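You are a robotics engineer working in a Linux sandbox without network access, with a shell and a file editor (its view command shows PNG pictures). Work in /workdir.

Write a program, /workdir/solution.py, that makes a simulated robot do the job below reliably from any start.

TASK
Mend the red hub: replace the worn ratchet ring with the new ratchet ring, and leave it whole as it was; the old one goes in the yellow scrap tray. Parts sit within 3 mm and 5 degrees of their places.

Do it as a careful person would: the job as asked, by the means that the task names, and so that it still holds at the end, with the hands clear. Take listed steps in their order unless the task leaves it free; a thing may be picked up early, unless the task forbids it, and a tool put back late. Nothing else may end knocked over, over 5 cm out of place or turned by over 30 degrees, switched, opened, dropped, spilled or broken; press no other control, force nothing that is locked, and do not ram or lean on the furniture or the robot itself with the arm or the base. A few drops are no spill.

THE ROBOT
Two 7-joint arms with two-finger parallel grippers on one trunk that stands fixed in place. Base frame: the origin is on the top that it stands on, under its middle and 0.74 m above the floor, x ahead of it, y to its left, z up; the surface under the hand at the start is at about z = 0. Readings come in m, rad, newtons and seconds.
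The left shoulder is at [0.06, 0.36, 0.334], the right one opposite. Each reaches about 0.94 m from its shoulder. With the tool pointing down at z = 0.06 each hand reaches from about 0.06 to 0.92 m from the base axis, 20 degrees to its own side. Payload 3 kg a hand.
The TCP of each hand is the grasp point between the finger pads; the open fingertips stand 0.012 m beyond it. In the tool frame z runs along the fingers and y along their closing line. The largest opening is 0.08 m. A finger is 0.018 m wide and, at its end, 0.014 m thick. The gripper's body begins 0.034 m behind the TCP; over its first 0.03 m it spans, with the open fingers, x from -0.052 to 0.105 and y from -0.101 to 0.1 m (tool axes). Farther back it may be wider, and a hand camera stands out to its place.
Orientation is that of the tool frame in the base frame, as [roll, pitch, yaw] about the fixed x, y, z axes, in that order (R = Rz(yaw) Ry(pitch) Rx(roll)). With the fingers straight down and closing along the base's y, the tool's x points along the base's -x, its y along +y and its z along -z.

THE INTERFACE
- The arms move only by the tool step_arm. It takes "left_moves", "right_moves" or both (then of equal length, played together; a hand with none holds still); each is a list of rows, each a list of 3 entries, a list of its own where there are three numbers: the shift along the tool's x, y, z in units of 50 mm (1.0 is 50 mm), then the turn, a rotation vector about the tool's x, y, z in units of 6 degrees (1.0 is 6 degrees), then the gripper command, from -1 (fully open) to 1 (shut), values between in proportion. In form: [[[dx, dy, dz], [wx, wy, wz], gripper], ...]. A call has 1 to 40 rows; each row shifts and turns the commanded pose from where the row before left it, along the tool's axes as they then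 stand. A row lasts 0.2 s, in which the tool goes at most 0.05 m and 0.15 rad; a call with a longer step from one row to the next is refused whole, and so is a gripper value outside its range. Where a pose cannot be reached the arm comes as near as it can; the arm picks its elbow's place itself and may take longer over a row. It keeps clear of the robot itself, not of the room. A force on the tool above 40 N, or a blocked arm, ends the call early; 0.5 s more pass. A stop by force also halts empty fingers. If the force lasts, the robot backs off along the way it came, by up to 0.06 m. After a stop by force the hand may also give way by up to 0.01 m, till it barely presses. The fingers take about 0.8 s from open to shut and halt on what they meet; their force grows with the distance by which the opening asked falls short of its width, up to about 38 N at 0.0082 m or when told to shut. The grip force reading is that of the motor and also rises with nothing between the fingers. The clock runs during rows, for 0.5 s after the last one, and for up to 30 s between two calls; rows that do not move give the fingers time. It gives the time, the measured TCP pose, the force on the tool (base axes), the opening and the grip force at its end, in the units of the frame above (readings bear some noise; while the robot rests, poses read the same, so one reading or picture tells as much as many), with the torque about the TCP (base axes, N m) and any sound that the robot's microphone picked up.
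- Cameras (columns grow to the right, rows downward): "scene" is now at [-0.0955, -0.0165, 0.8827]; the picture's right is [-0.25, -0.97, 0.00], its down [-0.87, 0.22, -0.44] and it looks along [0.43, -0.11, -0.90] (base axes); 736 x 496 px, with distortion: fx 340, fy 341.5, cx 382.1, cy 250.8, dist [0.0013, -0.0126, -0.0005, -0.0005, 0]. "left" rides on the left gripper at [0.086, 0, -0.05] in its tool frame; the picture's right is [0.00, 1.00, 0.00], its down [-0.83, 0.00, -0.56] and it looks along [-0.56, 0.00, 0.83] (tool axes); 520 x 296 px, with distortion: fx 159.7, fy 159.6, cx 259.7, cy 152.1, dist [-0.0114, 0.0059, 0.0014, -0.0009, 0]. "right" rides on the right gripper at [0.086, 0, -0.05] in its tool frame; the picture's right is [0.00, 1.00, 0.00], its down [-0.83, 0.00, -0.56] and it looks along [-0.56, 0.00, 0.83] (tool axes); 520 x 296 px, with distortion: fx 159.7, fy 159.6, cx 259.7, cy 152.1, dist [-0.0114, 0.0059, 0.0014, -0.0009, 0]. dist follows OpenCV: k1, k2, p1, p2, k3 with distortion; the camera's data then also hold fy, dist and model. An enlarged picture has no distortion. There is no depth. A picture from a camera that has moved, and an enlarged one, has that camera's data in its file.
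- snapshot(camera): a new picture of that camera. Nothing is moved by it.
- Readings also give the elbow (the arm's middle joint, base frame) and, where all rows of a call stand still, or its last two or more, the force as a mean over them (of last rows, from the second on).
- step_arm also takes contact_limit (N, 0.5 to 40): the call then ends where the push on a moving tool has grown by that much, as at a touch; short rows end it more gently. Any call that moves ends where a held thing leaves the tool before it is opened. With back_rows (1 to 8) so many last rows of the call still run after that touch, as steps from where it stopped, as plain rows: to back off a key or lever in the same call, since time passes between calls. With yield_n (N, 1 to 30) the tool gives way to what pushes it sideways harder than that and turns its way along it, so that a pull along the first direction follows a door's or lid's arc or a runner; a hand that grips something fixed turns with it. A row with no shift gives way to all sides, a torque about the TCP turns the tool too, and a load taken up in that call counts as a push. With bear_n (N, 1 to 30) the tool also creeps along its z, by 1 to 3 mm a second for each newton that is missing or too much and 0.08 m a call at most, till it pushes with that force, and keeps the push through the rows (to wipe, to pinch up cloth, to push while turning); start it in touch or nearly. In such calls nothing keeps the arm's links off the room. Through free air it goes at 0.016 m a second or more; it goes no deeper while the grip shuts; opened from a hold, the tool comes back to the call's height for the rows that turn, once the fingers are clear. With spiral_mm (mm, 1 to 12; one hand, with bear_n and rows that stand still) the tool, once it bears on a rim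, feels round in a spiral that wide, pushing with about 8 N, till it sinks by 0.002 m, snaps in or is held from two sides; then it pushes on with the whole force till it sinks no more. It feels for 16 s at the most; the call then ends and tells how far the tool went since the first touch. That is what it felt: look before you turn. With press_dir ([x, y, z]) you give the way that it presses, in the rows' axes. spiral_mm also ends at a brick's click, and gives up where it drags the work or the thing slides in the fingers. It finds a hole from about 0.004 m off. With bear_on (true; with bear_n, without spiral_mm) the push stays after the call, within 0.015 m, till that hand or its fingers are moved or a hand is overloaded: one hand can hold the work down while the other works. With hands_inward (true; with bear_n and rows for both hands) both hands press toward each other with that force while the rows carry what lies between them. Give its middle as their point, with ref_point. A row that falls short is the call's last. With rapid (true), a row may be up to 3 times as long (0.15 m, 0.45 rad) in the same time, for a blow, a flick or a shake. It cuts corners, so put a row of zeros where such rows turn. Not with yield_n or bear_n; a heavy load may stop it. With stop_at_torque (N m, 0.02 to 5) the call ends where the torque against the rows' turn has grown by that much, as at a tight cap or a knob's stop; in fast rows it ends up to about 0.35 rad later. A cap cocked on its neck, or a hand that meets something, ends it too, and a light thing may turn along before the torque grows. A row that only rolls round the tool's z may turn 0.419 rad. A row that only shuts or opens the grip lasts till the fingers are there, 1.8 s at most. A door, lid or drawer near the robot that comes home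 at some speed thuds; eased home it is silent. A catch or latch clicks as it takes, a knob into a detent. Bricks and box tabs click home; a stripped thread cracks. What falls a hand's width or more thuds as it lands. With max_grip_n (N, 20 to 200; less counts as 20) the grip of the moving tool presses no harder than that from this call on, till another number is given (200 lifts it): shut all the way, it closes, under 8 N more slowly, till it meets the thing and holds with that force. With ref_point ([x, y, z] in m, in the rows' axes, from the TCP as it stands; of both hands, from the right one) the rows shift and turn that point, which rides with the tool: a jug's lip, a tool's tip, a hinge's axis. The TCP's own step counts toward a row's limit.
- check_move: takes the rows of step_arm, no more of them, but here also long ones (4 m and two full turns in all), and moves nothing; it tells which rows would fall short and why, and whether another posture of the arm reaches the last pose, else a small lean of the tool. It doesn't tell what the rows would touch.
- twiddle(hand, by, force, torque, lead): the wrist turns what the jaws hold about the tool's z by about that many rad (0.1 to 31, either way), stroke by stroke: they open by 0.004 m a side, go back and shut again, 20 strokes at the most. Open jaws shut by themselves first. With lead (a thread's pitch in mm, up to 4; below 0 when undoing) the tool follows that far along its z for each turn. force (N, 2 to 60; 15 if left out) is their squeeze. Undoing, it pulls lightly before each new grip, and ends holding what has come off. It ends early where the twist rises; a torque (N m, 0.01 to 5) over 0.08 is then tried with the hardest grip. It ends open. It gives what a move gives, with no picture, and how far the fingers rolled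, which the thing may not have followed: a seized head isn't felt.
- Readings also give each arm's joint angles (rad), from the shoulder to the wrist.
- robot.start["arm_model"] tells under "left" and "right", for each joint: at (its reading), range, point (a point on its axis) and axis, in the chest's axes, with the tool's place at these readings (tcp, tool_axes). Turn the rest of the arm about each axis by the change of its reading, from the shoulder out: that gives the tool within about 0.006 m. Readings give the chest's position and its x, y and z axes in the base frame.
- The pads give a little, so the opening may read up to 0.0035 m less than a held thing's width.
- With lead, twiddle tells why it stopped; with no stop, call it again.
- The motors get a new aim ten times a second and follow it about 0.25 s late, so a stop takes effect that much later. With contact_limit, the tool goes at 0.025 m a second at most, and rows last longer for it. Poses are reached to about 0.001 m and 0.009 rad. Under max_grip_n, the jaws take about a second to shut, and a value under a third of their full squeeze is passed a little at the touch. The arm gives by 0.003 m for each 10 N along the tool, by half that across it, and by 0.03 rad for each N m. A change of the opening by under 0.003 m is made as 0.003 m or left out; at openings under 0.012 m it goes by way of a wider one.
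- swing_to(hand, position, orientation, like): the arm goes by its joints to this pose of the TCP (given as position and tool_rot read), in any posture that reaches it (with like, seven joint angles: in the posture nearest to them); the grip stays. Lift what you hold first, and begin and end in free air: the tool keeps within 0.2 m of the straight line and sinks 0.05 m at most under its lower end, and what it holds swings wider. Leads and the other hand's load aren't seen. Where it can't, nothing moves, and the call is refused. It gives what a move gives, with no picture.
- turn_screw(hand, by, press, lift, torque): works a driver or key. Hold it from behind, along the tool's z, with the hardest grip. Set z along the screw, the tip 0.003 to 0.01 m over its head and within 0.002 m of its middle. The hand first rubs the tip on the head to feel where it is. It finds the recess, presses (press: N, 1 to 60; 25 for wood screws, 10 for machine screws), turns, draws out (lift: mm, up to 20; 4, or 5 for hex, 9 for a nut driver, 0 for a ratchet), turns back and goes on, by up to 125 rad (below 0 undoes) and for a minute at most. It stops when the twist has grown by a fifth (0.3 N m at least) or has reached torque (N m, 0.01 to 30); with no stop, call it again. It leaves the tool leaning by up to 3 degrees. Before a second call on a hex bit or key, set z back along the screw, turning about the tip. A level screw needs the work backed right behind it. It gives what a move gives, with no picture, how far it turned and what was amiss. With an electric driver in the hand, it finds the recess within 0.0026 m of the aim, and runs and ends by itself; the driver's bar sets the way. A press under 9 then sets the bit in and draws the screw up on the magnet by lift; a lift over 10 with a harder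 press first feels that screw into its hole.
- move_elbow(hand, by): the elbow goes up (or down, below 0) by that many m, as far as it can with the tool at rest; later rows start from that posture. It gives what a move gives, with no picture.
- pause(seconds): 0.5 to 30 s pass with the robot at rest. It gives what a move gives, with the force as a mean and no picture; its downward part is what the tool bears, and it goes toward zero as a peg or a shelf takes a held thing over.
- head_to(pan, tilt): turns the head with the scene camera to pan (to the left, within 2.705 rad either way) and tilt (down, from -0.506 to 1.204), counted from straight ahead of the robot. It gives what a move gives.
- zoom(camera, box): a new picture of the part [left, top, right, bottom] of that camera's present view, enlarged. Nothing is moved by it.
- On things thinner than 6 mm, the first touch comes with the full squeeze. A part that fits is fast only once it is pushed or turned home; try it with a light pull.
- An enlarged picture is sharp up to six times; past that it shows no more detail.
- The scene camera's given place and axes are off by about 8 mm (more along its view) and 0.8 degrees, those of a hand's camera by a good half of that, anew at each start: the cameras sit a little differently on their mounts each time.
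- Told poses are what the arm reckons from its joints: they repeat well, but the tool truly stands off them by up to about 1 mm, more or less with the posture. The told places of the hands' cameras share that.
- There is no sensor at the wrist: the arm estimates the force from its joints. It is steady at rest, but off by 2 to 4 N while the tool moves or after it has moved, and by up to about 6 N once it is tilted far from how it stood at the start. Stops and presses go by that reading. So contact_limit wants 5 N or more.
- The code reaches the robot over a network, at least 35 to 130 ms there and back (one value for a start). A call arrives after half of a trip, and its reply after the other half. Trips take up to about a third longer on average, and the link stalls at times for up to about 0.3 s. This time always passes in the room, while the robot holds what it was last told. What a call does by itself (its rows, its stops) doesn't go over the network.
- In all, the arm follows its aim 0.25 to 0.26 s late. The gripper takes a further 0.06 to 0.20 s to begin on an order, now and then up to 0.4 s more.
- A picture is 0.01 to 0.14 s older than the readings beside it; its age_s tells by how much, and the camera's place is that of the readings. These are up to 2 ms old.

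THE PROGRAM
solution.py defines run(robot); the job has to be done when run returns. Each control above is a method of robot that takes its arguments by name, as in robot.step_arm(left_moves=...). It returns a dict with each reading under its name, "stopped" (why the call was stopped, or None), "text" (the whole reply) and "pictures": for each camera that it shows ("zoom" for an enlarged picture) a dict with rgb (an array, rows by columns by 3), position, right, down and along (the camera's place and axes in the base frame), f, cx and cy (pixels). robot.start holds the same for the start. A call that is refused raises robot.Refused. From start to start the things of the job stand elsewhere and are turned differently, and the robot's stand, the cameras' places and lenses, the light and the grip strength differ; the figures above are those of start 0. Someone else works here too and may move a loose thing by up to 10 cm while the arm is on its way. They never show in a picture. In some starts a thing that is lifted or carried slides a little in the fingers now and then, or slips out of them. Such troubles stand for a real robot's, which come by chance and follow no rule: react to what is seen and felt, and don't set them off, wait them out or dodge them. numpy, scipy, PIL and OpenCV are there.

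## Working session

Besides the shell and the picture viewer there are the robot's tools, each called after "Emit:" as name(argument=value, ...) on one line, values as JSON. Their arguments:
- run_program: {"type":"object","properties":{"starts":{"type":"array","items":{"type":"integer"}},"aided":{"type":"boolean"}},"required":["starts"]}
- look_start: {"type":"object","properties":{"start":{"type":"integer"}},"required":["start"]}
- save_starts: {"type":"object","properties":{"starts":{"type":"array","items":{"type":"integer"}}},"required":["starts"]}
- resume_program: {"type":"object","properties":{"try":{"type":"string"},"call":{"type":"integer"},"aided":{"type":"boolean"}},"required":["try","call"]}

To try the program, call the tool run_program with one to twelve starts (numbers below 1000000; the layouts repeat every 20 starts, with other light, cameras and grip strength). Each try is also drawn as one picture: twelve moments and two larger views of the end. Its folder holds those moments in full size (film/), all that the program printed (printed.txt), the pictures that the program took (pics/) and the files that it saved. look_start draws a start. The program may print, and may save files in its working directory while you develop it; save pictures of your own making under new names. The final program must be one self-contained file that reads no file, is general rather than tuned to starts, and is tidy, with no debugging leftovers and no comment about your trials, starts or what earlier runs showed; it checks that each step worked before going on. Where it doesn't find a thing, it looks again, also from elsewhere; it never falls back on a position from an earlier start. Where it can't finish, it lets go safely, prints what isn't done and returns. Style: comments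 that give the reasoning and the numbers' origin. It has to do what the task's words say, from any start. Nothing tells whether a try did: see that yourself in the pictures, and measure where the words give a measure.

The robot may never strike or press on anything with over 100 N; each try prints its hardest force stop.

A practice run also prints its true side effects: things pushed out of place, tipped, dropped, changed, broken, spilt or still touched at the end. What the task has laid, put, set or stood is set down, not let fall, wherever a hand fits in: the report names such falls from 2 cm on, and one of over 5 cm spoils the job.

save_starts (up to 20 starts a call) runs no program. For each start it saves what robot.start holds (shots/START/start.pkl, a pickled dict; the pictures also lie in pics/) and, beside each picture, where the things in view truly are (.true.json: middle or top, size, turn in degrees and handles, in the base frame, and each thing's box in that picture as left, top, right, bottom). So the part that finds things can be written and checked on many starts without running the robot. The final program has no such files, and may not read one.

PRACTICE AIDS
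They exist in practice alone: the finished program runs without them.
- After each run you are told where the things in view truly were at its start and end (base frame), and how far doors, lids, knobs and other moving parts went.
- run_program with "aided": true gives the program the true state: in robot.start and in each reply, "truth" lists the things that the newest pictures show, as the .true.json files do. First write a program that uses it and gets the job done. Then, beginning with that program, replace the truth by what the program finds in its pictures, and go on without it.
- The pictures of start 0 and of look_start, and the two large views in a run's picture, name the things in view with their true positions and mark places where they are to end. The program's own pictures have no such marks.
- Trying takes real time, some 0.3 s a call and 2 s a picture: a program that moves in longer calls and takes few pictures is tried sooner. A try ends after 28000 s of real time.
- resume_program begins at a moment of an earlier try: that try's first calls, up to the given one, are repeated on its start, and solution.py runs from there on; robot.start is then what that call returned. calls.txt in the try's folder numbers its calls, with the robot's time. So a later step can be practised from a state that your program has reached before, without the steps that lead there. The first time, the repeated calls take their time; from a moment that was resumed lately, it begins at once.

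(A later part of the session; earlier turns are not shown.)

```bash
cd /workdir && cat src/b_geometry.py src/c_edges.py src/d_parts.py
```

```text
# ---------------------------------------------------------------- poses
# A pose is a 4 x 4 matrix that takes a thing's own coordinates to the base's.

def frame(axes=np.eye(3), origin=(0, 0, 0)):
    pose = np.eye(4)
    pose[:3, :3], pose[:3, 3] = axes, origin
    return pose


def shift(x=0.0, y=0.0, z=0.0):
    return frame(origin=(x, y, z))


def turn(x=0.0, y=0.0, z=0.0):
    return frame(cv2.Rodrigues(np.array([x, y, z], float))[0])


def nudge(six):
    """The pose for three shifts and a rotation vector."""
    return shift(*six[:3]) @ turn(*six[3:])


def carry(pose, points):
    return np.asarray(points) @ pose[:3, :3].T + pose[:3, 3]


def rotvec(pose):
    return Rotation.from_matrix(pose[:3, :3]).as_rotvec()


def gap(a, b):
    """The distance and the angle between two poses."""
    return norm(a[:3, 3] - b[:3, 3]), norm(rotvec(inv(a) @ b))


def between(a, b, share):
    """The pose that lies this share of the straight way from a to b."""
    pose = a @ turn(*rotvec(inv(a) @ b) * share)
    pose[:3, 3] += (b[:3, 3] - a[:3, 3]) * share
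    return pose


def hand_down(place, yaw=0.0, tilt=0.0):
    """Fingers down. At yaw 0 the camera is on the robot's side of the hand and
    looks ahead; a positive tilt lifts it so that it looks more steeply down."""
    return shift(*place) @ turn(z=yaw) @ turn(y=np.pi + tilt)


def lean(pose):
    """The angle between a pose's z axis and the vertical."""
    return np.arccos(np.clip(pose[2, 2], -1, 1))


def grid(*axes):
    return np.stack(np.meshgrid(*axes, indexing="ij"), -1).reshape(-1, len(axes))


def span(half, step):
    """Even steps from -half to half, with 0 among them."""
    count = int(round(half / step))
    return np.arange(-count, count + 1) * step


def ring_of(radius, z, count=24):
    angle = np.linspace(0, 2 * np.pi, count, endpoint=False)
    return np.c_[radius * np.cos(angle), radius * np.sin(angle), np.full(count, z)]


# ---------------------------------------------------------------- seeing
# Things are measured by laying the edges of their shapes over a picture. The
# hub and all its parts are round, so one kind of shape serves for all of them.

class Shape:
    """A solid of revolution about z, given by its sections as (radius, z) in mm.
    Every corner of a section is a circular edge, and so is a change of colour."""

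    CELL = 0.2 * MM

    def __init__(self, *sections):
        self.sections = [np.array(s, float) * MM for s in sections]
        corners = np.vstack(self.sections)
        self.radius = corners[:, 0].max()
        self.low, self.high = corners[:, 1].min(), corners[:, 1].max()
        solid = np.zeros(self._cell(self.radius, self.high)[::-1] + 4, np.uint8)
        for section in self.sections:
            cv2.fillPoly(solid, [self._cell(*section.T).T.astype(np.int32)], 1)
        # Worn down by two cells, or every edge would be hidden by its own face.
        self.solid = cv2.erode(solid, np.ones((5, 5), np.uint8)) > 0

    def _cell(self, radius, z):
        return np.rint(np.array([radius, z - self.low + 3 * self.CELL]) / self.CELL).astype(int)

    def hides(self, points, eye):
        ray = eye - points
        ray /= norm(ray, axis=1, keepdims=True)
        steps = np.linspace(0.1, 1, 60) ** 2 * np.hypot(2 * self.radius, self.high - self.low)
        way = points[:, None] + steps[:, None] * ray[:, None]
        col, row = self._cell(np.hypot(way[..., 0], way[..., 1]), way[..., 2])
        rows, cols = self.solid.shape
        return self.solid[np.clip(row, 0, rows - 1), np.clip(col, 0, cols - 1)].any(1)

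    def edges(self, eye, step=1.5 * MM):
        """Points and tangents of the circles and outlines that show from eye."""
        points, tangents = [], []
        for section in self.sections:
            for (r, z), (dr, dz) in zip(section, np.roll(section, -1, 0) - section):
                angle = np.linspace(0, 2 * np.pi, int(2 * np.pi * r / step), endpoint=False)
                points.append(np.c_[r * np.cos(angle), r * np.sin(angle), z + 0 * angle])
                tangents.append(np.c_[-np.sin(angle), np.cos(angle), 0 * angle])
                if dz < 2 * step:
                    continue
                graze = (r + dr / dz * (eye[2] - z)) / np.hypot(*eye[:2])
                for side in (-1, 1) if abs(graze) < 1 else ():
                    angle = np.arctan2(eye[1], eye[0]) + side * np.arccos(graze)
                    way = np.array([dr * np.cos(angle), dr * np.sin(angle), dz])
                    share = np.arange(step / 2, dz, step)[:, None] / dz
                    points.append([r * np.cos(angle), r * np.sin(angle), z] + share * way)
                    tangents.append(way / norm(way) + 0 * share)
        points, tangents = np.vstack(points), np.vstack(tangents)
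        seen = ~self.hides(points, eye)
        return points[seen], tangents[seen]

    def skin(self, eye):
        """Points in the middle of the faces that show from eye."""
        middles = np.vstack([(s + np.roll(s, 1, 0)) / 2 for s in self.sections])
        points = np.vstack([ring_of(*middle) for middle in middles])
        return points[~self.hides(points, eye)]


class View:
    """An enlarged (so undistorted) picture with its camera's pose."""

    def __init__(self, picture, camera, tool=None):
        self.rgb, self.focal = picture["rgb"], picture["f"]
        self.middle = np.array([picture["cx"], picture["cy"]])
        self.size = np.array(self.rgb.shape[1::-1])
        self.camera, self.tool = camera, tool
        self.grey = None                # the bench's colour in this camera
        # The root evens out the contrast between dark and bright things.
        self.smooth = cv2.GaussianBlur(np.sqrt(self.rgb.astype(np.float32) / 255), (0, 0), 1.0)
        gx, gy = (cv2.Sobel(self.smooth, cv2.CV_32F, *d, scale=1 / 8) for d in ((1, 0), (0, 1)))
        # Edge direction as a doubled angle, so that light-dark equals dark-light.
        field = np.dstack([(gx * gx - gy * gy).mean(2), (2 * gx * gy).mean(2)])
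        self.slope = np.sqrt((gx * gx + gy * gy).mean(2))
        self.grain = float(np.percentile(self.slope, 25))
        self.fields = {0: field / (self.slope[..., None] ** 2 + (4 * self.grain) ** 2)}

    def pixels(self, points):
        """Where points given in the camera's own frame show."""
        return self.middle + self.focal * points[..., :2] / np.maximum(points[..., 2:], MM)

    def project(self, points):
        return self.pixels(carry(inv(self.camera), points))

    def on_level(self, pixels, z):
        """The points at height z that show at these pixels."""
        flat = (np.asarray(pixels, float) - self.middle) / self.focal
        ray = np.append(flat, np.ones_like(flat[..., :1]), -1) @ self.camera[:3, :3].T
        eye = self.camera[:3, 3]
        return eye + ray * (z - eye[2]) / np.minimum(ray[..., 2:], -1e-3)

    def holds(self, pixels, border=2):
        return ((pixels >= border) & (pixels < self.size - border)).all(-1)

    def trace(self, pose, points, tangents):
        """Pixels and unit normals of edges, their pose given in the camera's frame."""
        pixels = self.pixels(carry(pose, points))
        way = self.pixels(carry(pose, points + 0.1 * MM * tangents)) - pixels
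        return pixels, way[:, ::-1] * [1, -1] / (norm(way, axis=1, keepdims=True) + 1e-9)

    def agreement(self, pose, points, tangents, moves=np.zeros((1, 3)), blur=0):
        """How well the picture's edges run along these (0 for chance, 1 at best),
        for each of the moves, which are shifts in the camera's frame."""
        normals = self.trace(pose, points, tangents)[1]
        doubled = np.c_[normals[:, 0] ** 2 - normals[:, 1] ** 2, 2 * normals.prod(1)]
        if blur not in self.fields:
            self.fields[blur] = cv2.GaussianBlur(self.fields[0], (0, 0), blur)
        field = self.fields[blur]
        points = carry(pose, points).astype(np.float32)
        batches = np.array_split(moves.astype(np.float32), len(moves) // 5000 + 1)
        return np.concatenate([
            (sample(field, self.pixels(points + batch[:, None])) * doubled).sum(2).mean(1)
            for batch in batches])

    def offsets(self, pixels, normals, reach):
        """How far along its normal the nearest good edge lies from each pixel,
        and a weight from 0 to 1 for how clear that edge is."""
        steps = span(reach + 1, 0.5)
        line = sample(self.smooth, pixels[:, None] + steps[:, None] * normals[:, None])
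        slope = np.sqrt(((line[:, 2:] - line[:, :-2]) ** 2).mean(2))
        left, mid, right = slope[:, :-2], slope[:, 1:-1], slope[:, 2:]
        clear = mid ** 2 / (mid ** 2 + (5 * self.grain) ** 2) * (mid >= left) * (mid > right)
        steps = steps[2:-2]
        best = (clear * mid ** 0.3 * np.exp(-(steps / reach) ** 2)).argmax(1)
        a, b, c, weight = (v[np.arange(len(best)), best] for v in (left, mid, right, clear))
        peak = steps[best] + 0.25 * (c - a) / np.maximum(2 * b - a - c, 1e-6) * (weight > 0)
        return peak, weight * self.holds(pixels, reach + 1)


def sample(image, pixels):
    return cv2.remap(image, pixels.astype(np.float32), None, cv2.INTER_LINEAR)


def fit(model, start, spread, reaches=(6, 4, 3, 2, 2, 1.5), prior=None):
    """Refine the numbers of a model until its edges lie on those of the pictures.

    model(numbers) lists (view, pose in that camera's frame, points, tangents).
    Each number is drawn to its prior value, within about its spread."""
    numbers, spread = np.array(start, float), np.array(spread, float)
    prior = numbers.copy() if prior is None else prior
    for reach in reaches:
        edges = model(numbers)
        traced = [view.trace(*rest) for view, *rest in edges]
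        found = [edge[0].offsets(*t, reach) for edge, t in zip(edges, traced)]
        pixels, normals, miss, weight = map(np.concatenate, (*zip(*traced), *zip(*found)))
        slopes = []
        for change in np.diag(spread) * 0.01:
            moved = [v.pixels(carry(pose, p)) for v, pose, p, _ in model(numbers + change)]
            slopes.append(((np.vstack(moved) - pixels) * normals).sum(1) / 0.01)
        slopes, step = np.array(slopes), np.zeros(len(numbers))
        for _ in range(4):
            # Cauchy weights let stray edges go; 0.3 because neighbours err alike.
            trust = 0.3 * weight / (1 + ((miss - step @ slopes) / (0.4 * reach)) ** 2)
            step = np.linalg.solve(slopes * trust @ slopes.T + np.eye(len(step)),
                                   slopes @ (trust * miss) + (prior - numbers) / spread)
        numbers += step * spread
    return numbers


# ---------------------------------------------------------------- the things
# Sizes in mm, measured in close-ups. The hub's heights count from the bench,
# a part's from its own underside.

HUB = Shape([(0, 105), (29, 105), (29, 108), (21.2, 108), (21.2, 117), (20, 118),
             (15.2, 118), (15.2, 119), (9.5, 119), (9.5, 131.5), (7.5, 134.5),
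             (7.5, 168), (6.1, 170), (0, 170)])
RING = Shape([(10.3, -0.3), (14.8, 0.5), (15, 8.6), (9.9, 8.8)])
SPRING = Shape([(11.8, -0.3), (12.6, 0.5), (12.6, 6.3), (11.3, 6.6)])
BODY = Shape([(16, 0), (19.9, -0.5), (19.9, 3.3), (16.8, 3.1), (17.5, 38.4), (15.6, 40.5),
              (13.4, 40), (9.2, 40), (7.8, 39.5), (7.8, 17), (16, 17)])
CAP = Shape([(7.8, 0), (11.1, 0), (11.1, 11), (9.5, 12), (9.6, 16), (5.9, 16), (5.9, 10), (7.8, 10)])

AXLE_TOP = HUB.high
PLATE_TOP = 8 * MM                      # of the blue plate under the hub's clamp
TRAY_FLOOR, TRAY_RIM = 4 * MM, 30 * MM


class Part:
    """One loose part of the hub, and what is known of its whereabouts."""

    def __init__(self, name, shape, colour, width, height, wall, seat, hold, topples, least):
        self.name, self.shape, self.colour = name, shape, colour
        self.width, self.height = width * MM, height * MM
        self.wall = np.array(wall) * MM     # between these heights it has that width
        self.seat = seat * MM           # height of its underside on the hub
        self.hold = hold * MM           # height of the TCP over its underside in a grip
        self.topples = topples * DEG    # leaning less than this, it falls back on its foot
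        self.least = least              # on the axle, other edges agree with it less than this
        self.middle = shift(z=self.height / 2)
        self.pose = None                # None while nobody knows where it is
        self.near = None                # where it was last seen or held
        self.where = "hub"              # "hub" (seated), "axle", "bench", "tray" or "hand"
        self.in_hand = None             # its pose in the tool's frame
        self.tilt = 0.0                 # the hand's tilt for setting it down from this grip
        self.square = True              # it was gripped standing, so it can be held plumb
        self.searches = 0
        self.relayed = False            # it was left on the bench for the other arm

    def corners(self):
        """Points round its outer edges, in its own frame."""
        section = self.shape.sections[0]
        outer = section[section[:, 0] > 0.8 * self.shape.radius]
        outer[:, 1] = np.interp(outer[:, 1], [self.shape.low, self.shape.high], [0, self.height])
        return np.vstack([ring_of(radius + 0.4 * MM, z) for radius, z in outer])

    def rested(self, pose, level):
        """The same pose, raised or lowered till the part touches this level."""
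        return shift(z=level - carry(pose, self.corners())[:, 2].min()) @ pose


def on_axle(part):
    return part.where in ("hub", "axle")


def make_parts():
    """The fingertips stand 12 mm beyond the TCP. The holds keep them 1.3 to 3 mm
    over whatever a part rests on, and above the body's wide foot. A part topples
    at atan(radius of its foot / height of its middle)."""
    return (Part("end cap", CAP, "silver", 22, 16, (0, 10), 160, 15, 52, 0.56),
            Part("freehub body", BODY, "black", 35, 40, (16, 34), 120, 24, 42, 0.5),
            Part("spring", SPRING, "silver", 26, 7, (0, 7), 129, 13.3, 72, 0.56),
            Part("worn ring", RING, "brown", 30, 9, (0, 9), 120, 14.5, 72, 0.38),
            Part("new ring", RING, "gold", 30, 9, (0, 9), 120, 14.5, 72, 0.38))


def coloured(view, colour):
    """1 where the picture has this colour, judged against the grey of the bench."""
    red, green, blue = np.moveaxis((view.smooth ** 2 + 0.01) / view.grey, 2, 0)
    warm, cool = red / green, blue / green
    glare = view.smooth[..., 0] > 0.98      # there a yellow metal comes out pale
    return {
        "red": warm > 2.0,
        "blue": blue > 1.35 * red,
        "gold": (cool < 0.62) & (warm > 0.95) & (warm < 1.6) & (green > 0.2) | glare & (cool < 0.85),
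        "brown": (warm > 1.2) & (warm < 2.2) & (cool < 1.0) & (cool > 0.55) & (green < 0.6),
        "black": np.maximum(red, green) < 0.27,
        "silver": (abs(warm - 1) < 0.2) & (abs(cool - 1) < 0.25) & (green > 0.2),
    }[colour].astype(np.float32)


def edges_seen(shape, pose, view, hub, step=1.5 * MM):
    """The edges of a shape at this pose that the view shows, the hub hiding some."""
    eye = view.camera[:3, 3]
    points, tangents = shape.edges(carry(inv(pose), eye), step)
    if hub is None or norm(pose[:2, 3] - hub[:2, 3]) > 0.03:
        return points, tangents
    seen = ~HUB.hides(carry(inv(hub) @ pose, points), carry(inv(hub), eye))
    return points[seen], tangents[seen]


def seek(shape, views, guesses, moves, spread, hub=None, costs=None, blur=0.5 * MM, tries=1):
    """Try each guess at a shape's pose with each of the moves, refine the best
    few, and return the best pose with its agreement. spread holds how far that may
    shift along x, y, z and tip; costs what is taken off for each guess and move."""
    found = []
    for number, guess in enumerate(guesses):
        score = -costs[number] if costs is not None else 0
        for view in views:
            pose = inv(view.camera) @ guess
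            edges = edges_seen(shape, guess, view, hub, max(1.5 * MM, 2.5 * blur))
            pixels = round(blur * view.focal / max(pose[2, 3], 0.05), 0)
            score = score + view.agreement(pose, *edges, moves @ view.camera[:3, :3], pixels) / len(views)
        found.append((score.max(), shift(*moves[score.argmax()]) @ guess))
    found.sort(key=lambda pair: -pair[0])
    return max((refined(shape, views, pose, spread, hub) for _, pose in found[:tries]),
               key=lambda pair: pair[1])


def refined(shape, views, pose, spread, hub):
    middle = shift(z=(shape.low + shape.high) / 2)
    edges = [edges_seen(shape, pose, view, hub) for view in views]

    def moved(numbers):
        return shift(*numbers[:3]) @ pose @ middle @ turn(*numbers[3:]) @ inv(middle)

    def model(numbers):
        return [(view, inv(view.camera) @ moved(numbers), *e) for view, e in zip(views, edges)]

    numbers = fit(model, np.zeros(5), [*spread, spread[3]], reaches=(4, 3, 2, 2))
    return moved(numbers), np.mean([view.agreement(*rest) for view, *rest in model(numbers)])


def shows(part, pose, agreement, views, hub=None, least=0.3):
    """Whether this really is the part: its edges agree and it has its colour. Half of
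    a shiny part may mirror its surroundings, so a third of it in colour will do."""
    shares = []
    for view in views:
        eye = view.camera[:3, 3]
        skin = carry(pose, part.shape.skin(carry(inv(pose), eye)))
        if hub is not None:
            skin = skin[~HUB.hides(carry(inv(hub), skin), carry(inv(hub), eye))]
        if len(skin):
            shares.append(sample(coloured(view, part.colour), view.project(skin)[None]).mean())
    dbg('   shows', part.name, agreement, np.mean(shares), pose[:3, 3], lean(pose) / DEG)  #D
    return agreement > least and len(shares) > 0 and np.mean(shares) > 0.3


def right_way(part, pose, views):
    """The pose, turned over if need be. The new ring's outline is the same both ways
    up, but its underside has 18 teeth. They make its brightness ripple by over 5 %
    round the face, where the flat top stays under 1 %."""
    for view in views if part.name == "new ring" else []:
        eye = carry(inv(pose @ part.middle), view.camera[:3, 3])
        if abs(eye[2]) > 0.3 * norm(eye):
            face = carry(pose, ring_of(12.2 * MM, part.height * (eye[2] > 0), 144))
            light = np.log(sample(view.smooth[..., :2].mean(2), view.project(face)[None])[0] + 0.01)
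            toothed = norm(np.fft.rfft(light)[16:21]) / 144 > 0.018
            dbg('   teeth', norm(np.fft.rfft(light)[16:21]) / 144, eye[2] / norm(eye))  #D
            if toothed == (eye[2] > 0):
                return pose @ part.middle @ turn(y=np.pi) @ inv(part.middle)
            break
    return pose
```

```bash
cd /workdir && cat src/e_arm.py src/f_bench.py
```

```text
# ---------------------------------------------------------------- the arms

OPEN = 0.08         # the largest opening
TIPS = 12 * MM      # from the TCP to the fingertips
PALM = 34 * MM      # from the TCP back to the gripper's body
HOVER = 45 * MM     # the last of the way down is made slowly, by feel
TOUCH = 6           # N; the force estimate wanders by up to 4 N while the tool moves


def box_points(xs, ys, zs, step=10):
    """Points on the faces of a box that is given in mm."""
    axes = [np.linspace(a, b, int(np.ceil((b - a) / step)) + 1) for a, b in (xs, ys, zs)]
    points = grid(*axes)
    return points[((points == points.min(0)) | (points == points.max(0))).any(1)] * MM


# The gripper in its tool frame: body, a stub, the camera on its bar, the last link.
HAND = np.vstack([box_points((-21, 21), (-102, 102), (-105, -34)),
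                  box_points((-53, -21), (-16, 16), (-85, -46)),
                  box_points((21, 108), (-20, 20), (-90, -47)),
                  box_points((-30, 30), (-97, 97), (-152, -105), 15),
                  box_points((-45, 45), (-45, 45), (-200, -105), 15)])
FINGER = np.vstack([box_points((-9, 9), (0, 14), (-6, 12), 5),
                    box_points((-10, 10), (6, 21), (-20, -8), 7),
                    box_points((-11, 11), (12, 27), (-34, -22), 7)])
# The lower half of a unit ball, for the round housings of wrist and forearm.
BALL = np.vstack([ring_of(np.sin(a), -np.cos(a), 20) for a in np.radians([20, 45, 68, 90])])


def finger_points(opening):
    finger = FINGER + [0, opening / 2, 0]
    return np.vstack([finger, finger * [1, -1, 1]])


def pad_edges(opening):
    """Three straight edges of each pad, as the hand's camera sees them (mm): its
    tip, its far back corner, and the line where black rubber meets grey finger."""
    points, tangents = [], []
    for a, b, count in (((9.26, 2, 9.44), (9.26, 9, 9.44), 12),
                        ((-9.26, 1.5, -5.06), (-9.26, 5, -5.06), 8),
                        ((9.26, 9.36, -3), (9.26, 9.36, 9), 16)):
        for side in ([1, 1, 1], [1, -1, 1]):
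            line = (np.linspace(a, b, count) * MM + [0, opening / 2, 0]) * side
            points.append(line)
            tangents.append([(line[-1] - line[0]) / norm(line[-1] - line[0])] * count)
    return np.vstack(points), np.vstack(tangents)


def camera_pose(picture):
    axes = np.transpose([picture[name] for name in ("right", "down", "along")])
    return frame(Rotation.from_matrix(axes).as_matrix(), picture["position"])


class Arm:
    """One arm with its gripper and its camera."""

    def __init__(self, robot, side, readings):
        self.robot, self.side, self.readings = robot, side, readings
        self.heard = ""
        self.grip = -1.0
        model = robot.start["arm_model"][side]
        chest = frame(np.transpose(readings["chest axes"]), readings["chest position"])
        self.rest, self.limits = np.array(model["at"]), np.array(model["range"])
        self.pivots = carry(chest, model["point"])
        self.axes = np.array(model["axis"]) @ chest[:3, :3].T
        self.axes /= norm(self.axes, axis=1, keepdims=True)
        tool_axes = Rotation.from_matrix(np.transpose(model["tool_axes"])).as_matrix()
        self.rest_tool = chest @ frame(tool_axes, model["tcp"])
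        self.shoulder = self.pivots[0]
        # High over the bench there is room to turn the hand. Parked, the arm points
        # out to its own side, clear of the other arm and of the cameras.
        self.home = np.array([0.33, self.shoulder[1] / 3, 0.42])
        outward = 1.5 * np.sign(self.shoulder[1])
        self.parked = shift(*self.shoulder[:2]) @ turn(z=outward) @ hand_down((0.42, 0, 0.48))

        picture = robot.start["pictures"][side]
        self.lens = picture["f"], np.array([picture["cx"], picture["cy"]])
        self.size = np.array(picture["rgb"].shape[1::-1], float)
        self.told_mount = self.mount = inv(self.tool) @ camera_pose(picture)
        self.pad_views = []
        self.grey = None

    def reading(self, name):
        return np.array(self.readings[f"{self.side}_{name}"])

    @property
    def tool(self):
        axes = Rotation.from_euler("xyz", self.reading("tool_rot")).as_matrix()
        return frame(axes, self.reading("position"))

    @property
    def opening(self):
        return float(self.reading("opening"))

    # The arm's own model. The postures are chosen here, so that it is known
    # beforehand where wrist and forearm will be.

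    def forward(self, joints):
        """The tool's pose, and each joint's pivot and axis."""
        pose, pivots, axes = np.eye(4), [], []
        for pivot, axis, angle in zip(self.pivots, self.axes, joints - self.rest):
            pivots.append(carry(pose, pivot))
            axes.append(pose[:3, :3] @ axis)
            pose = pose @ turn(*axis * angle)
            pose[:3, 3] = pivots[-1] - pose[:3, :3] @ pivot
        return pose @ self.rest_tool, np.array(pivots), np.array(axes)

    def solve(self, tool):
        """Joint angles for this pose with the elbow straight up (third joint at 0),
        or None if there are none well inside the limits."""
        joints = np.array([0, 0, 0, 2.0, 0, np.pi - 2.0, 0])       # bent, fingers down
        ahead = tool[:3, 3] - 0.2 * tool[:3, 2] - self.shoulder    # about the wrist
        joints[0] = np.arctan2(ahead[1], ahead[0]) * self.axes[0, 2]
        pose, _, axes = self.forward(joints)
        twist = np.arctan2(pose[:3, 1] @ tool[:3, 0], pose[:3, 0] @ tool[:3, 0])
        joints[6] = twist * np.sign(axes[6] @ pose[:3, 2])
        free = [0, 1, 3, 4, 5, 6]
        for _ in range(25):
            pose, pivots, axes = self.forward(joints)
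            error = np.r_[tool[:3, 3] - pose[:3, 3], 0.3 * pose[:3, :3] @ rotvec(inv(pose) @ tool)]
            if norm(error) < MM:
                middle = self.limits[6].mean()
                joints[6] = (joints[6] - middle + np.pi) % (2 * np.pi) - np.pi + middle
                inside = abs(joints - self.limits.mean(1)) < np.ptp(self.limits, axis=1) / 2 - 0.1
                # Nearly stretched, the arm cannot follow a line. With a straight and
                # rolled wrist it can only by throwing its elbow out to one side.
                nimble = joints[3] > 0.85 and (joints[5] > 0.35 or abs(joints[4]) < 0.4)
                return joints if inside.all() and nimble else None
            slopes = np.c_[np.cross(axes, pose[:3, 3] - pivots), 0.3 * axes][free]
            step = np.linalg.solve(slopes @ slopes.T + 1e-4 * np.eye(6), slopes @ error)
            joints[free] += step * min(1, 0.5 / abs(step).max())
        return None

    def can_sink(self, tool, top):
        """Whether the arm can come straight down to this pose from the height top."""
        return all(self.solve(shift(z=z) @ tool) is not None
                   for z in np.arange(HOVER, max(top - tool[2, 3], HOVER + MM), 0.06))

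    def link_points(self, joints):
        """The undersides of wrist and forearm, which are 60 mm in radius."""
        tool, pivots, _ = self.forward(joints)
        elbow, wrist, last = pivots[3], pivots[5], carry(tool, [0, 0, -0.207])
        centres = [wrist + (elbow - wrist) * s for s in (0, 0.15, 0.3, 0.5)] + [(wrist + last) / 2]
        return np.vstack([centre + 0.06 * BALL for centre in centres])

    # Moving.

    def took(self, reply):
        self.readings.update(reply)
        self.heard += "".join(x for x in reply["text"].split("\n") if x.startswith("heard"))
        stopped = reply["stopped"] or ""
        if "left the tool" in stopped:
            raise Trouble("the part slipped out of the fingers")
        return stopped

    def step(self, rows, **options):
        for first in range(0, len(rows), 40):
            moves = {f"{self.side}_moves": rows[first:first + 40]}
            stopped = self.took(self.robot.step_arm(**moves, **options))
            if stopped:
                return stopped
        return ""

    def rows(self, goal, pace, start=None):
        """The rows for the straight way to goal, at most pace (m) and 0.1 rad each."""
        start = self.tool if start is None else start
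        distance, angle = gap(start, goal)
        count = max(1, int(np.ceil(max(distance / pace, angle / 0.1))))
        poses = [between(start, goal, k / count) for k in range(count + 1)]
        steps = [inv(a) @ b for a, b in zip(poses, poses[1:])]
        return [[(s[:3, 3] / 0.05).tolist(), (rotvec(s) / (6 * DEG)).tolist(), self.grip]
                for s in steps]

    def can_make(self, rows):
        reply = self.robot.check_move(**{f"{self.side}_moves": rows[:40]})
        return "would fall short: row" not in reply["text"]

    def can_go(self, goal):
        return self.can_make(self.rows(goal, 20 * MM))

    def rise(self, height, pace=5 * MM, **options):
        """Straight up (or down) by this much; returns why it stopped early, if it did."""
        return self.step(self.rows(shift(z=height) @ self.tool, pace), **options)

    def lower(self, goal):
        """Over goal, then down to it or to a touch; returns the way that is left.

        Friction leaves the arm up to 1 mm off its aim, and about equally far while it
        keeps going one way. So it is aimed anew twice on the way down. At 10 mm a
        second it stops within 3 mm, or some 10 N, of even a rigid touch."""
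        over = shift(z=self.tool[2, 3] - goal[2, 3]) @ goal
        if gap(self.tool, over)[0] > MM:
            self.step(self.rows(over, 3 * MM))
        for short in (12 * MM, 4 * MM, 0):
            if self.tool[2, 3] - goal[2, 3] > 1.5 * short:
                if self.step(self.rows(shift(z=short) @ goal, 2 * MM), contact_limit=TOUCH):
                    break
        return self.tool[2, 3] - goal[2, 3]

    def swing(self, joints):
        """Go to this posture by the joints. Near the other arm the robot finds no such
        way; there the tool is led along the same path in rows. False if that fails too."""
        tool, start = self.forward(joints)[0], self.reading("joint angles")
        angles = Rotation.from_matrix(tool[:3, :3]).as_euler("xyz")
        try:
            stopped = self.took(self.robot.swing_to(hand=self.side, position=tool[:3, 3].tolist(),
                                                    orientation=angles.tolist(), like=joints.tolist()))
        except self.robot.Refused:
            poses = [self.tool] + [self.forward(j)[0] for j in np.linspace(start, joints, 5)[1:]]
            rows = [row for a, b in zip(poses, poses[1:]) for row in self.rows(b, 20 * MM, a)]
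            if not self.can_make(rows):
                return False
            stopped = self.step(rows)
        if stopped:
            raise Stuck(f"the {self.side} arm has met something on its way")
        return gap(self.tool, tool)[0] < 10 * MM

    def open_to(self, opening):
        self.grip = float(np.clip(1 - 2 * opening / OPEN, -1, 1))
        self.step([[[0, 0, 0], [0, 0, 0], self.grip]])

    # Looking.

    def zoom(self, middle, times):
        """The part of the camera's view round this pixel, so many times enlarged."""
        size = self.size / np.clip(times, 1, 6)
        corner = np.clip(middle - size / 2, 0, self.size - size)
        reply = self.robot.zoom(camera=self.side, box=np.r_[corner, corner + size].tolist())
        view = View(reply["pictures"]["zoom"], self.tool @ self.mount, self.tool)
        view.grey = self.grey
        return view

    def look_at(self, points, margin):
        """A picture that holds these points, and this much room round them."""
        local = carry(inv(self.tool @ self.mount), points)
        focal, middle = self.lens
        pixels = middle + focal * local[:, :2] / np.maximum(local[:, 2:], 0.03)
        size = np.ptp(pixels, axis=0) + 2 * margin * focal / max(local[:, 2].mean(), 0.03)
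        return self.zoom((pixels.min(0) + pixels.max(0)) / 2, (self.size / size).min())

    def tiles(self):
        """Four pictures that cover the part of the view that the fingers leave free."""
        return [self.zoom(self.size * at, 2.6) for at in itertools.product((0.32, 0.68), (0.19, 0.55))]

    def pad_model(self, mount):
        return [(view, inv(mount), *edges) for view, edges in self.pad_views]

    def find_mount(self):
        """Find where the camera truly sits, from its view of the pads at two
        openings. It is told only to some 5 mm across its view and 15 mm along it."""
        self.pad_views = []
        for opening in (0.03, OPEN):
            self.open_to(opening)
            edges = pad_edges(self.opening)
            self.pad_views.append((self.look_at(carry(self.tool, edges[0]), 20 * MM), edges))
        moves = grid(span(14 * MM, 0.7 * MM), span(14 * MM, 0.7 * MM), span(27 * MM, 1.5 * MM))
        score = sum(view.agreement(*rest, moves, blur=1.5)
                    for view, *rest in self.pad_model(self.told_mount))
        six = fit(lambda x: self.pad_model(self.told_mount @ nudge(x)),
                  np.r_[-moves[score.argmax()], 0, 0, 0], MOUNT_SPREAD, prior=np.zeros(6))
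        self.mount = self.told_mount @ nudge(six)
        return min(view.agreement(*rest)[0] for view, *rest in self.pad_model(self.mount)) > 0.7


MOUNT_SPREAD = [4 * MM, 4 * MM, 8 * MM, 0.4 * DEG, 0.4 * DEG, 0.4 * DEG]


# ---------------------------------------------------------------- the bench
# The cameras give no depth, but wherever a picture shows bare bench, the whole
# line of sight to it is free. Pictures from several sides thus carve out a map
# of the greatest height that anything can have at each place.

CELL = 4 * MM
CORNER = np.array([-0.1, -0.8])
CELLS = (225, 400)
LEVELS = np.array([2, 6, 10, 15, 21, 27, 33, 40, 50, 65, 80, 100, 120, 140, 160,
                   180, 200, 230, 260, 290, 330]) * MM
PLACES = (CORNER + grid(*map(np.arange, CELLS)) * CELL).reshape(*CELLS, 2)


def cell_of(points):
    cells = np.rint((np.asarray(points)[..., :2] - CORNER) / CELL).astype(int)
    return tuple(np.moveaxis(np.clip(cells, 0, np.array(CELLS) - 1), -1, 0))


def away_from(place):
    return norm(PLACES - place[:2], axis=2)


def disc(radius):
    return cv2.getStructuringElement(cv2.MORPH_ELLIPSE, (2 * int(round(radius)) + 1,) * 2)


def laid_out(view, image, z):
    """An image of this view, laid onto the map's cells at the height z."""
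    lens = np.array([[view.focal, 0, view.middle[0]], [0, view.focal, view.middle[1]], [0, 0, 1]])
    cells = [[0, CELL, CORNER[0]], [CELL, 0, CORNER[1]], [0, 0, z], [0, 0, 1]]
    return cv2.warpPerspective(image.astype(np.float32), lens @ inv(view.camera)[:3] @ cells,
                               CELLS[::-1], flags=cv2.INTER_LINEAR | cv2.WARP_INVERSE_MAP)


def mean_of(views, images, z, fewest=1):
    """The mean of the images over those views that show each cell, or over the fewest."""
    count = sum(laid_out(view, np.ones(view.rgb.shape[:2]), z) for view in views)
    return sum(laid_out(*pair, z) for pair in zip(views, images)) / np.maximum(count, fewest)


def blobs(image, radius):
    """How much more a map has within this radius of each cell than just outside it."""
    inner = np.pad(disc(radius / CELL), 4)
    outer = disc(radius / CELL + 4) - np.pad(disc(radius / CELL + 1), 3)
    return cv2.filter2D(image, -1, inner / inner.sum() - outer / outer.sum())


def changed(view, before):
    """1 where a picture differs from an earlier one taken from about the same pose."""
    height, width = view.rgb.shape[:2]
    pixels = grid(np.arange(height), np.arange(width))[:, ::-1].reshape(height, width, 2)
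    pixels = before.project(view.on_level(pixels, 0))
    # Pictures lag the readings, which shifts them by a few pixels; the exposure varies too.
    window = cv2.createHanningWindow((width, height), cv2.CV_32F)
    lag = cv2.phaseCorrelate(view.slope.copy(), sample(before.slope, pixels), window)[0]
    pixels += np.clip(lag, -5, 5)
    earlier = sample(before.smooth, pixels)
    earlier *= np.median((view.smooth + 0.01) / (earlier + 0.01), axis=(0, 1))
    # Against the range of each pixel's neighbours, as edges never match exactly.
    high, low = cv2.dilate(earlier, disc(1)), cv2.erode(earlier, disc(1))
    over = np.maximum(view.smooth - high, low - view.smooth) - 0.5 * (high - low)
    return (over.max(2) / 0.04 - 0.5).clip(0, 1) * before.holds(pixels, 3)


def views_of(stations):
    return [view for views in stations.values() for view in views]


def peaks(image, apart, least):
    """The places of a map's highest values, best first and this far apart."""
    image = image.copy()
    while image.max() > least:
        place = PLACES[np.unravel_index(image.argmax(), CELLS)]
        image[away_from(place) < apart] = 0
        yield place


def plain(view, lenience=1):
    """Where a picture has no edges. Shadows are soft and do not count."""
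    slope = cv2.GaussianBlur(view.slope, (0, 0), 1.0)
    return slope < lenience * (2.2 * view.grain + 0.003)


def bench_grey(views):
    """The commonest colour of plain surfaces in views from above is the bench's."""
    colours = np.vstack([view.smooth[plain(view)] ** 2 + 0.01 for view in views])
    counts, bins = np.histogram(colours[:, 1], np.arange(0.1, 1, 0.04))
    return np.median(colours[abs(colours[:, 1] - bins[counts.argmax()] - 0.02) < 0.04], axis=0)


def bare(view, known=None):
    """Where a picture shows the bench itself: large plain patches of its grey, or
    (given the cells known to be bare) plain patches that mostly lie on those."""
    tint = (view.smooth ** 2 + 0.01) / view.grey
    light = tint.mean(2)
    grey = (abs(tint / light[..., None] - 1).max(2) < 0.1) & (light > 0.15) & (light < 1.3)
    # Opened, so that no patch leaks into a grey thing through a gap in its outline.
    patches = cv2.morphologyEx((plain(view) & grey).astype(np.uint8), cv2.MORPH_OPEN, disc(2))
    count, labels, stats, _ = cv2.connectedComponentsWithStats(patches, connectivity=4)
    good = np.zeros(count, bool)
    for label in np.flatnonzero(stats[1:, cv2.CC_STAT_AREA] > 0.015 * labels.size) + 1:
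        inside = labels == label
        if known is None:
            good[label] = 0.7 < np.median(light[inside]) < 1.15
        else:
            good[label] = known[cell_of(view.on_level(np.argwhere(inside)[::20, ::-1], 0))].mean() > 0.6
    return good[labels]


def stereo(stations):
    """For each level and cell, how well the fine detail round it matches between the
    stations' pictures: up to 1 where a surface lies there, about 0 elsewhere."""
    def detail(view):
        fine, coarse = (cv2.GaussianBlur(view.smooth, (0, 0), blur) for blur in (1.2, 5))
        return np.dstack([fine - coarse, np.ones(fine.shape[:2])])

    def around(image):
        return cv2.GaussianBlur(image.astype(np.float32), (0, 0), 12 * MM / CELL)

    stations = [[(view, detail(view)) for view in views] for views in stations]
    matches = []
    for z in LEVELS:
        laid = np.array([sum(laid_out(*pair, z) for pair in station) for station in stations])
        seen = laid[..., 3:] > 0.99
        laid, count = laid[..., :3] / np.maximum(laid[..., 3:], 1) * seen, seen.sum((0, 3))
        own = (laid ** 2).sum((0, 3))
        shared = (laid.sum(0) ** 2).sum(2) - own
        matches.append(around(shared) / (around(own * (count - 1)) + 2e-4) * (count > 2))
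    return np.array(matches)


class Tray:
    """The yellow tray: the pose of its middle on the bench, and its half sides."""

    def __init__(self, pose, half):
        self.pose, self.half = pose, half

    @classmethod
    def find(cls, views):
        """The largest yellow patch, if it fills a rectangle large enough for the job."""
        yellow = mean_of(views, [coloured(view, "gold") for view in views], TRAY_RIM) > 0.55
        yellow = cv2.morphologyEx(yellow.astype(np.uint8), cv2.MORPH_OPEN, disc(5))
        outlines = cv2.findContours(yellow, cv2.RETR_EXTERNAL, cv2.CHAIN_APPROX_NONE)[0]
        if not outlines:
            return None
        outline = max(outlines, key=cv2.contourArea)
        middle, sides, angle = cv2.minAreaRect(outline[:, 0, ::-1].astype(np.float32))
        if min(sides) * CELL < 0.06 or cv2.contourArea(outline) < 0.7 * np.prod(sides):
            return None
        return cls(shift(*(CORNER + np.array(middle) * CELL)) @ turn(z=angle * DEG),
                   (np.array(sides) + 1) * CELL / 2)

    def depth(self, places):
        """How far inside the rim's outer edge these places lie."""
        local = (np.asarray(places)[..., :2] - self.pose[:2, 3]) @ self.pose[:2, :2]
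        return (self.half - abs(local)).min(-1)


class Bench:
    def __init__(self, bases):
        self.free = np.zeros((len(LEVELS), *CELLS), bool)
        self.matched = np.full(CELLS, LEVELS[-1])       # heights by stereo, where it is clear
        self.bases = bases      # of the arms, whose shaded white can pass for the bench
        self.hub = None         # pose of the hub's axis on the bench
        self.tray = None

    def carve(self, view, mask, above=0.0, cells=True):
        """The lines of sight through this mask are free down to the height above."""
        for free, z in zip(self.free, LEVELS):
            if above <= z < view.camera[2, 3] - 0.03:
                free |= (laid_out(view, mask, z) > 0.9) & cells

    def survey(self, stations):
        """Start the map afresh. The plate and the tray are of known height, so
        their colours tell of free space too (near them: leaflets have colours also)."""
        views = views_of(stations)
        self.free[:] = False
        self.tray = Tray.find(views)
        for view in views:
            self.carve(view, bare(view))
            self.carve(view, coloured(view, "blue"), PLATE_TOP, away_from(self.hub[:3, 3]) < 0.1)
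            if self.tray:
                self.carve(view, coloured(view, "gold"), TRAY_RIM, self.tray.depth(PLACES) > -0.03)
        # Carving leaves a steep roof over flat things. Stereo shows their true tops;
        # the highest level that matches at all well counts, with 8 mm to spare.
        matches = stereo(stations.values()) * (LEVELS[:, None, None] <= self.heights() + 10 * MM)
        best = matches.max(0)
        tops = (LEVELS[:, None, None] * (matches > 0.5 * best)).max(0)
        self.matched = np.where(best > 0.35, tops + 8 * MM, LEVELS[-1])

    def refine(self, view):
        """A close-up trims the outlines that the survey left too wide."""
        if view.camera[2, 2] < -np.cos(45 * DEG):
            self.carve(view, bare(view, self.free[0]))

    def forget(self, place, radius):
        """What stood here is a part, and parts are kept track of one by one."""
        self.free[:, away_from(place) < radius] = True

    def heights(self, parts=(), likely=False):
        """The greatest height that anything may have in each cell, or else the likely one."""
        # Things stand on the bench: what floats over two free levels is only unseen.
        clear = self.free[:-1] & self.free[1:]
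        heights = np.where(clear.any(0), np.r_[0, LEVELS[1:]][clear.argmax(0)], LEVELS[-1])
        if likely:
            heights = np.minimum(heights, self.matched)
        for base in self.bases:
            heights[away_from(base) < 0.09] = LEVELS[-1]
        if self.tray:
            depth = self.tray.depth(PLACES)
            heights[depth > 0] = TRAY_RIM
            heights[depth > 8 * MM] = TRAY_FLOOR
        if self.hub is not None:
            # Over its flange the hub's own shape is known better than the carving shows it.
            out = away_from(self.hub[:3, 3])
            top = np.select([out < 12 * MM, out < 22 * MM], [0.177, 0.161], 0.12)
            heights = np.where(out < 0.032, top, heights)
            heights = np.where((out >= 0.032) & (out < 0.06), np.minimum(heights, 0.12), heights)
        for part in parts:
            corners = carry(part.pose, part.corners())
            outline = cv2.convexHull(np.transpose(cell_of(corners))[:, ::-1].astype(np.int32))
            covered = cv2.fillConvexPoly(np.zeros(CELLS, np.uint8), outline, 1) > 0
            heights[covered] = np.maximum(heights[covered], corners[:, 2].max())
        return heights.astype(np.float32)


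class Room:
    """Tells whether the arm fits in. The fingers are placed to the millimetre and
    move slowly near things, so they get a smaller margin than hand and wrist."""

    def __init__(self, heights, finger_margin, margin):
        self.for_fingers = cv2.dilate(heights, disc(finger_margin / CELL)) - 0.5 * MM
        self.for_hand = cv2.dilate(heights, disc(margin / CELL)) + margin / 2

    def overlap(self, fingers=np.zeros((0, 3)), hand=np.zeros((0, 3))):
        """How deep each of these points lies in things; 0 for those that are clear."""
        return np.r_[self.for_fingers[cell_of(fingers)] - fingers[:, 2],
                     self.for_hand[cell_of(hand)] - hand[:, 2]].clip(0)


def hub_likeness(views):
    """For each cell, how like the hub's axis it looks: a red flange that ends where
    it should, high over a blue plate. Flat drawings of it fail by their parallax."""
    def share(colour, radius, z):
        kernel = disc(radius / CELL) - np.pad(disc(radius / CELL - 1), 1)
        seen = mean_of(views, [coloured(view, colour) for view in views], z)
        return cv2.filter2D(seen, -1, kernel / kernel.sum())
    flange = share("red", 24 * MM, 0.108) - share("red", 40 * MM, 0.108)
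    return np.sqrt(flange.clip(0) * share("blue", 40 * MM, PLATE_TOP).clip(0))
```

```bash
cd /workdir && cat /tmp/c.py; cat dev/idb.py; cat dev/drop.py; cat dev/t.sh; cat dev/build.py; ls runs
```

```text
exec(open('/workdir/dev/idb.py').read())
s=open('/workdir/src/h_job.py').read(); exec(s)
class J(Job):
    def __init__(s): s.body=P['freehub body']; s.worn=None; s.bench=Bench([])
def dbg(*a):
    if a[0].strip()=='identify': global last; last=a[1:]
k=int(sys.argv[1]); seen=set()
for n,d in enumerate(data(sys.argv[2])):
    key=(d['run'],d['name'],tuple((d['place']/.02).round()))
    if key in seen or not d['there'] or d['name'].endswith('ring') and d['name']!='spring' and d['true']['tilt']==0: continue
    seen.add(key)
    if len(seen)%2!=k: continue
    part=P[d['name']]; views=list(map(mk,d['views'])); t0=time.time(); part.pose=None
    ok=J().identify(part,d['place'],views,.38)
    print(d['run'][-3:],'%4d'%d['i'],d['name'][-6:],*last,'|',ok and (((part.pose@part.middle)[:3,3]-d['true']['centre'])*1000).round(1),ok and round(lean(part.pose)/DEG),d['true']['tilt'],'%.0fs'%(time.time()-t0),flush=True)
import sys,time; sys.path.insert(0,'/workdir/dev')
from base import *
dbg=lambda *a:None
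for f in sorted(glob.glob('/workdir/src/[a-g]_*.py')): exec(open(f).read())
P={p.name:p for p in make_parts()}
def data(pat='017*'):
    for f in sorted(glob.glob(f'/workdir/runs/{pat}/ids.pkl')):
        for d in pickle.load(open(f,'rb')):
            t=d['true']; d['there']=bool(t and norm(np.array(t['centre'][:2])-d['place'])<.022); yield d
def overlay(part,pose,views,size=130):
    out=[]
    for v in views:
        pts=carry(pose,edges_seen(part.shape,pose,v,None)[0]); c=v.project((pose@part.middle)[:3,3]).round()
        im=cv2.getRectSubPix(v.rgb,(size,size),tuple(map(float,c))); im=cv2.resize((255*(im/255.)**.8).astype('uint8'),None,fx=2,fy=2,interpolation=cv2.INTER_CUBIC)
        for u,w in ((v.project(pts)-c+(size-1)/2+.5)*2-.5):
            if 0<=u<2*size-1 and 0<=w<2*size-1: im[int(w):int(w)+2,int(u):int(u)+2]=(255,0,0)
        out.append(im)
    return out
def sheet(ims,n=6):
    while len(ims)%n: ims.append(ims[0]*0)
    cv2.imwrite('/workdir/m.png',np.vstack([np.hstack(ims[i:i+n]) for i in range(0,len(ims),n)])[...,::-1])

# ---- dev only
import random as _r
_r.seed()
_JOB=[]; _init=Job.__init__; _TRUTH={}
_NAMES={'end cap':'axle end cap','freehub body':'black freehub body','spring':'ratchet spring','worn ring':'worn ratchet ring','new ring':'new ratchet ring'}
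def _i(s,r): _init(s,r); _JOB.append(s)
Job.__init__=_i
def _truth(p,look=False):
    job=_JOB[0]
    if look: job.robot.snapshot(camera='scene')
    for n,k,o in job.robot.log[::-1][:12]:
        if isinstance(o,dict):
            for t in o.get('truth') or []:
                if t['name']==_NAMES[p.name]: return t
def _tell(p,what):
    t=_truth(p)
    if t and p.pose is not None:
        e=((p.pose@p.middle)[:3,3]-t['centre'])*1000; bad=norm(e)>3 or abs(lean(p.pose)/DEG-t['tilt'])>12 and p.name not in('spring','worn ring')
        if bad or what=='identify': dbg('## WRONG' if bad else '## RIGHT',what,p.name,e.round(1),'lean %.0f'%(lean(p.pose)/DEG),'true',t['centre'],t['tilt'])
    elif p.pose is None: dbg('## MISSED',what,p.name,t and (t['centre'],t['tilt']))
    else: dbg('## NOTRUTH',what,p.name,p.pose[:3,3])
_id=Job.identify; _ch=Job.check
def _identify(s,p,*a,**k):
    ok=_id(s,p,*a,**k); _tell(p,'identify'); return ok
def _check(s,p,*a,**k):
    ok=_ch(s,p,*a,**k); _tell(p,'check'); return ok
Job.identify=_identify; Job.check=_check
_swing=Arm.swing; _DROPS={}
def _sw(s,j):
    ok=_swing(s,j); job=_JOB[0]; p=job.held()
    if p and _DROPS.get(p.name,0)<DROP_N and _r.random()<DROP_P.get(p.name,0) and norm((s.tool-job.bench.hub)[:2,3])>.03:
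        _DROPS[p.name]=_DROPS.get(p.name,0)+1; dbg('## DROP',p.name,s.tool[:3,3])
        s.grip=1-2*(s.opening+.006)/OPEN; a=_r.random()*6.283; d=np.array([np.cos(a),np.sin(a),0])*.25; w=np.array([_r.uniform(-1,1),_r.uniform(-1,1),0])*.4
        s.step([[d.tolist(),w.tolist(),1.0],[d.tolist(),w.tolist(),s.grip],[d.tolist(),w.tolist(),s.grip]]+[[(-d).tolist(),(-w).tolist(),s.grip]]*3); s.open_to(0)
        raise Trouble("the part slipped out of the fingers")
    return ok
Arm.swing=_sw
DROP_N=1
DROP_P={'end cap':.5,'freehub body':.5,'spring':.5,'worn ring':.3,'new ring':.7}
#!/bin/bash
# t.sh run [from] [to]: terse story with call numbers
awk -v lo=${2:-0} -v hi=${3:-99999} '{ if ($1 ~ /^[0-9]+$/) {n=$1; if ($0 !~ /stopped/) next; $0="   stop " $3 " " $5 $6 $7 " " $11} if (n>=lo && n<=hi) print n, $0 }' /workdir/runs/$1/out.txt | grep -v " seat \| free \| in hand \|scene \|survey hub\|whole hub\| ring \[(\|in tray\|looking for\|slipped out\| identify [12] \|axle 0" | grep -v "${X:-shows}" | sed 's/np.float[0-9]*//g; s/array//g; s/freehub //; s/end cap/cap/; s/  */ /g; s/\[ /[/g; s/\(\.[0-9][0-9][0-9]\)[0-9]*/\1/g' | cut -c1-${W:-130}
# build.py [final | extra dev files...]; lines ending in '#D' are dev-only
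import sys,glob
src=''.join(open(f).read() for f in sorted(glob.glob('/workdir/src/*.py')))
if sys.argv[1:]==['final']:
    src=''.join(l for l in src.splitlines(True) if not l.rstrip().endswith('#D'))
else:
    src+=''.join('\n'+open(f).read() for f in sys.argv[1:])+open('/workdir/dev/rec.py').read()
compile(src,'solution.py','exec'); open('/workdir/solution.py','w').write(src)
print(len(src.splitlines()),'lines')
002_start0
003_start0
004_start0
005_start0
006_start0
007_start1
007_start10
007_start11
007_start17
007_start2
007_start3
007_start5
007_start8
008_start10
009_start10
010_start1
010_start13
010_start4
010_start6
011_start1
011_start6
012_start1
012_start6
013_start0
013_start1
013_start2
013_start3
014_start10
014_start4
014_start5
014_start7
014_start8
014_start9
015_start17
015_start4
015_start5
015_start8
016_start12
016_start17
016_start18
016_start19
017_start100
017_start101
017_start102
017_start103
017_start104
017_start105
017_start106
017_start107
```

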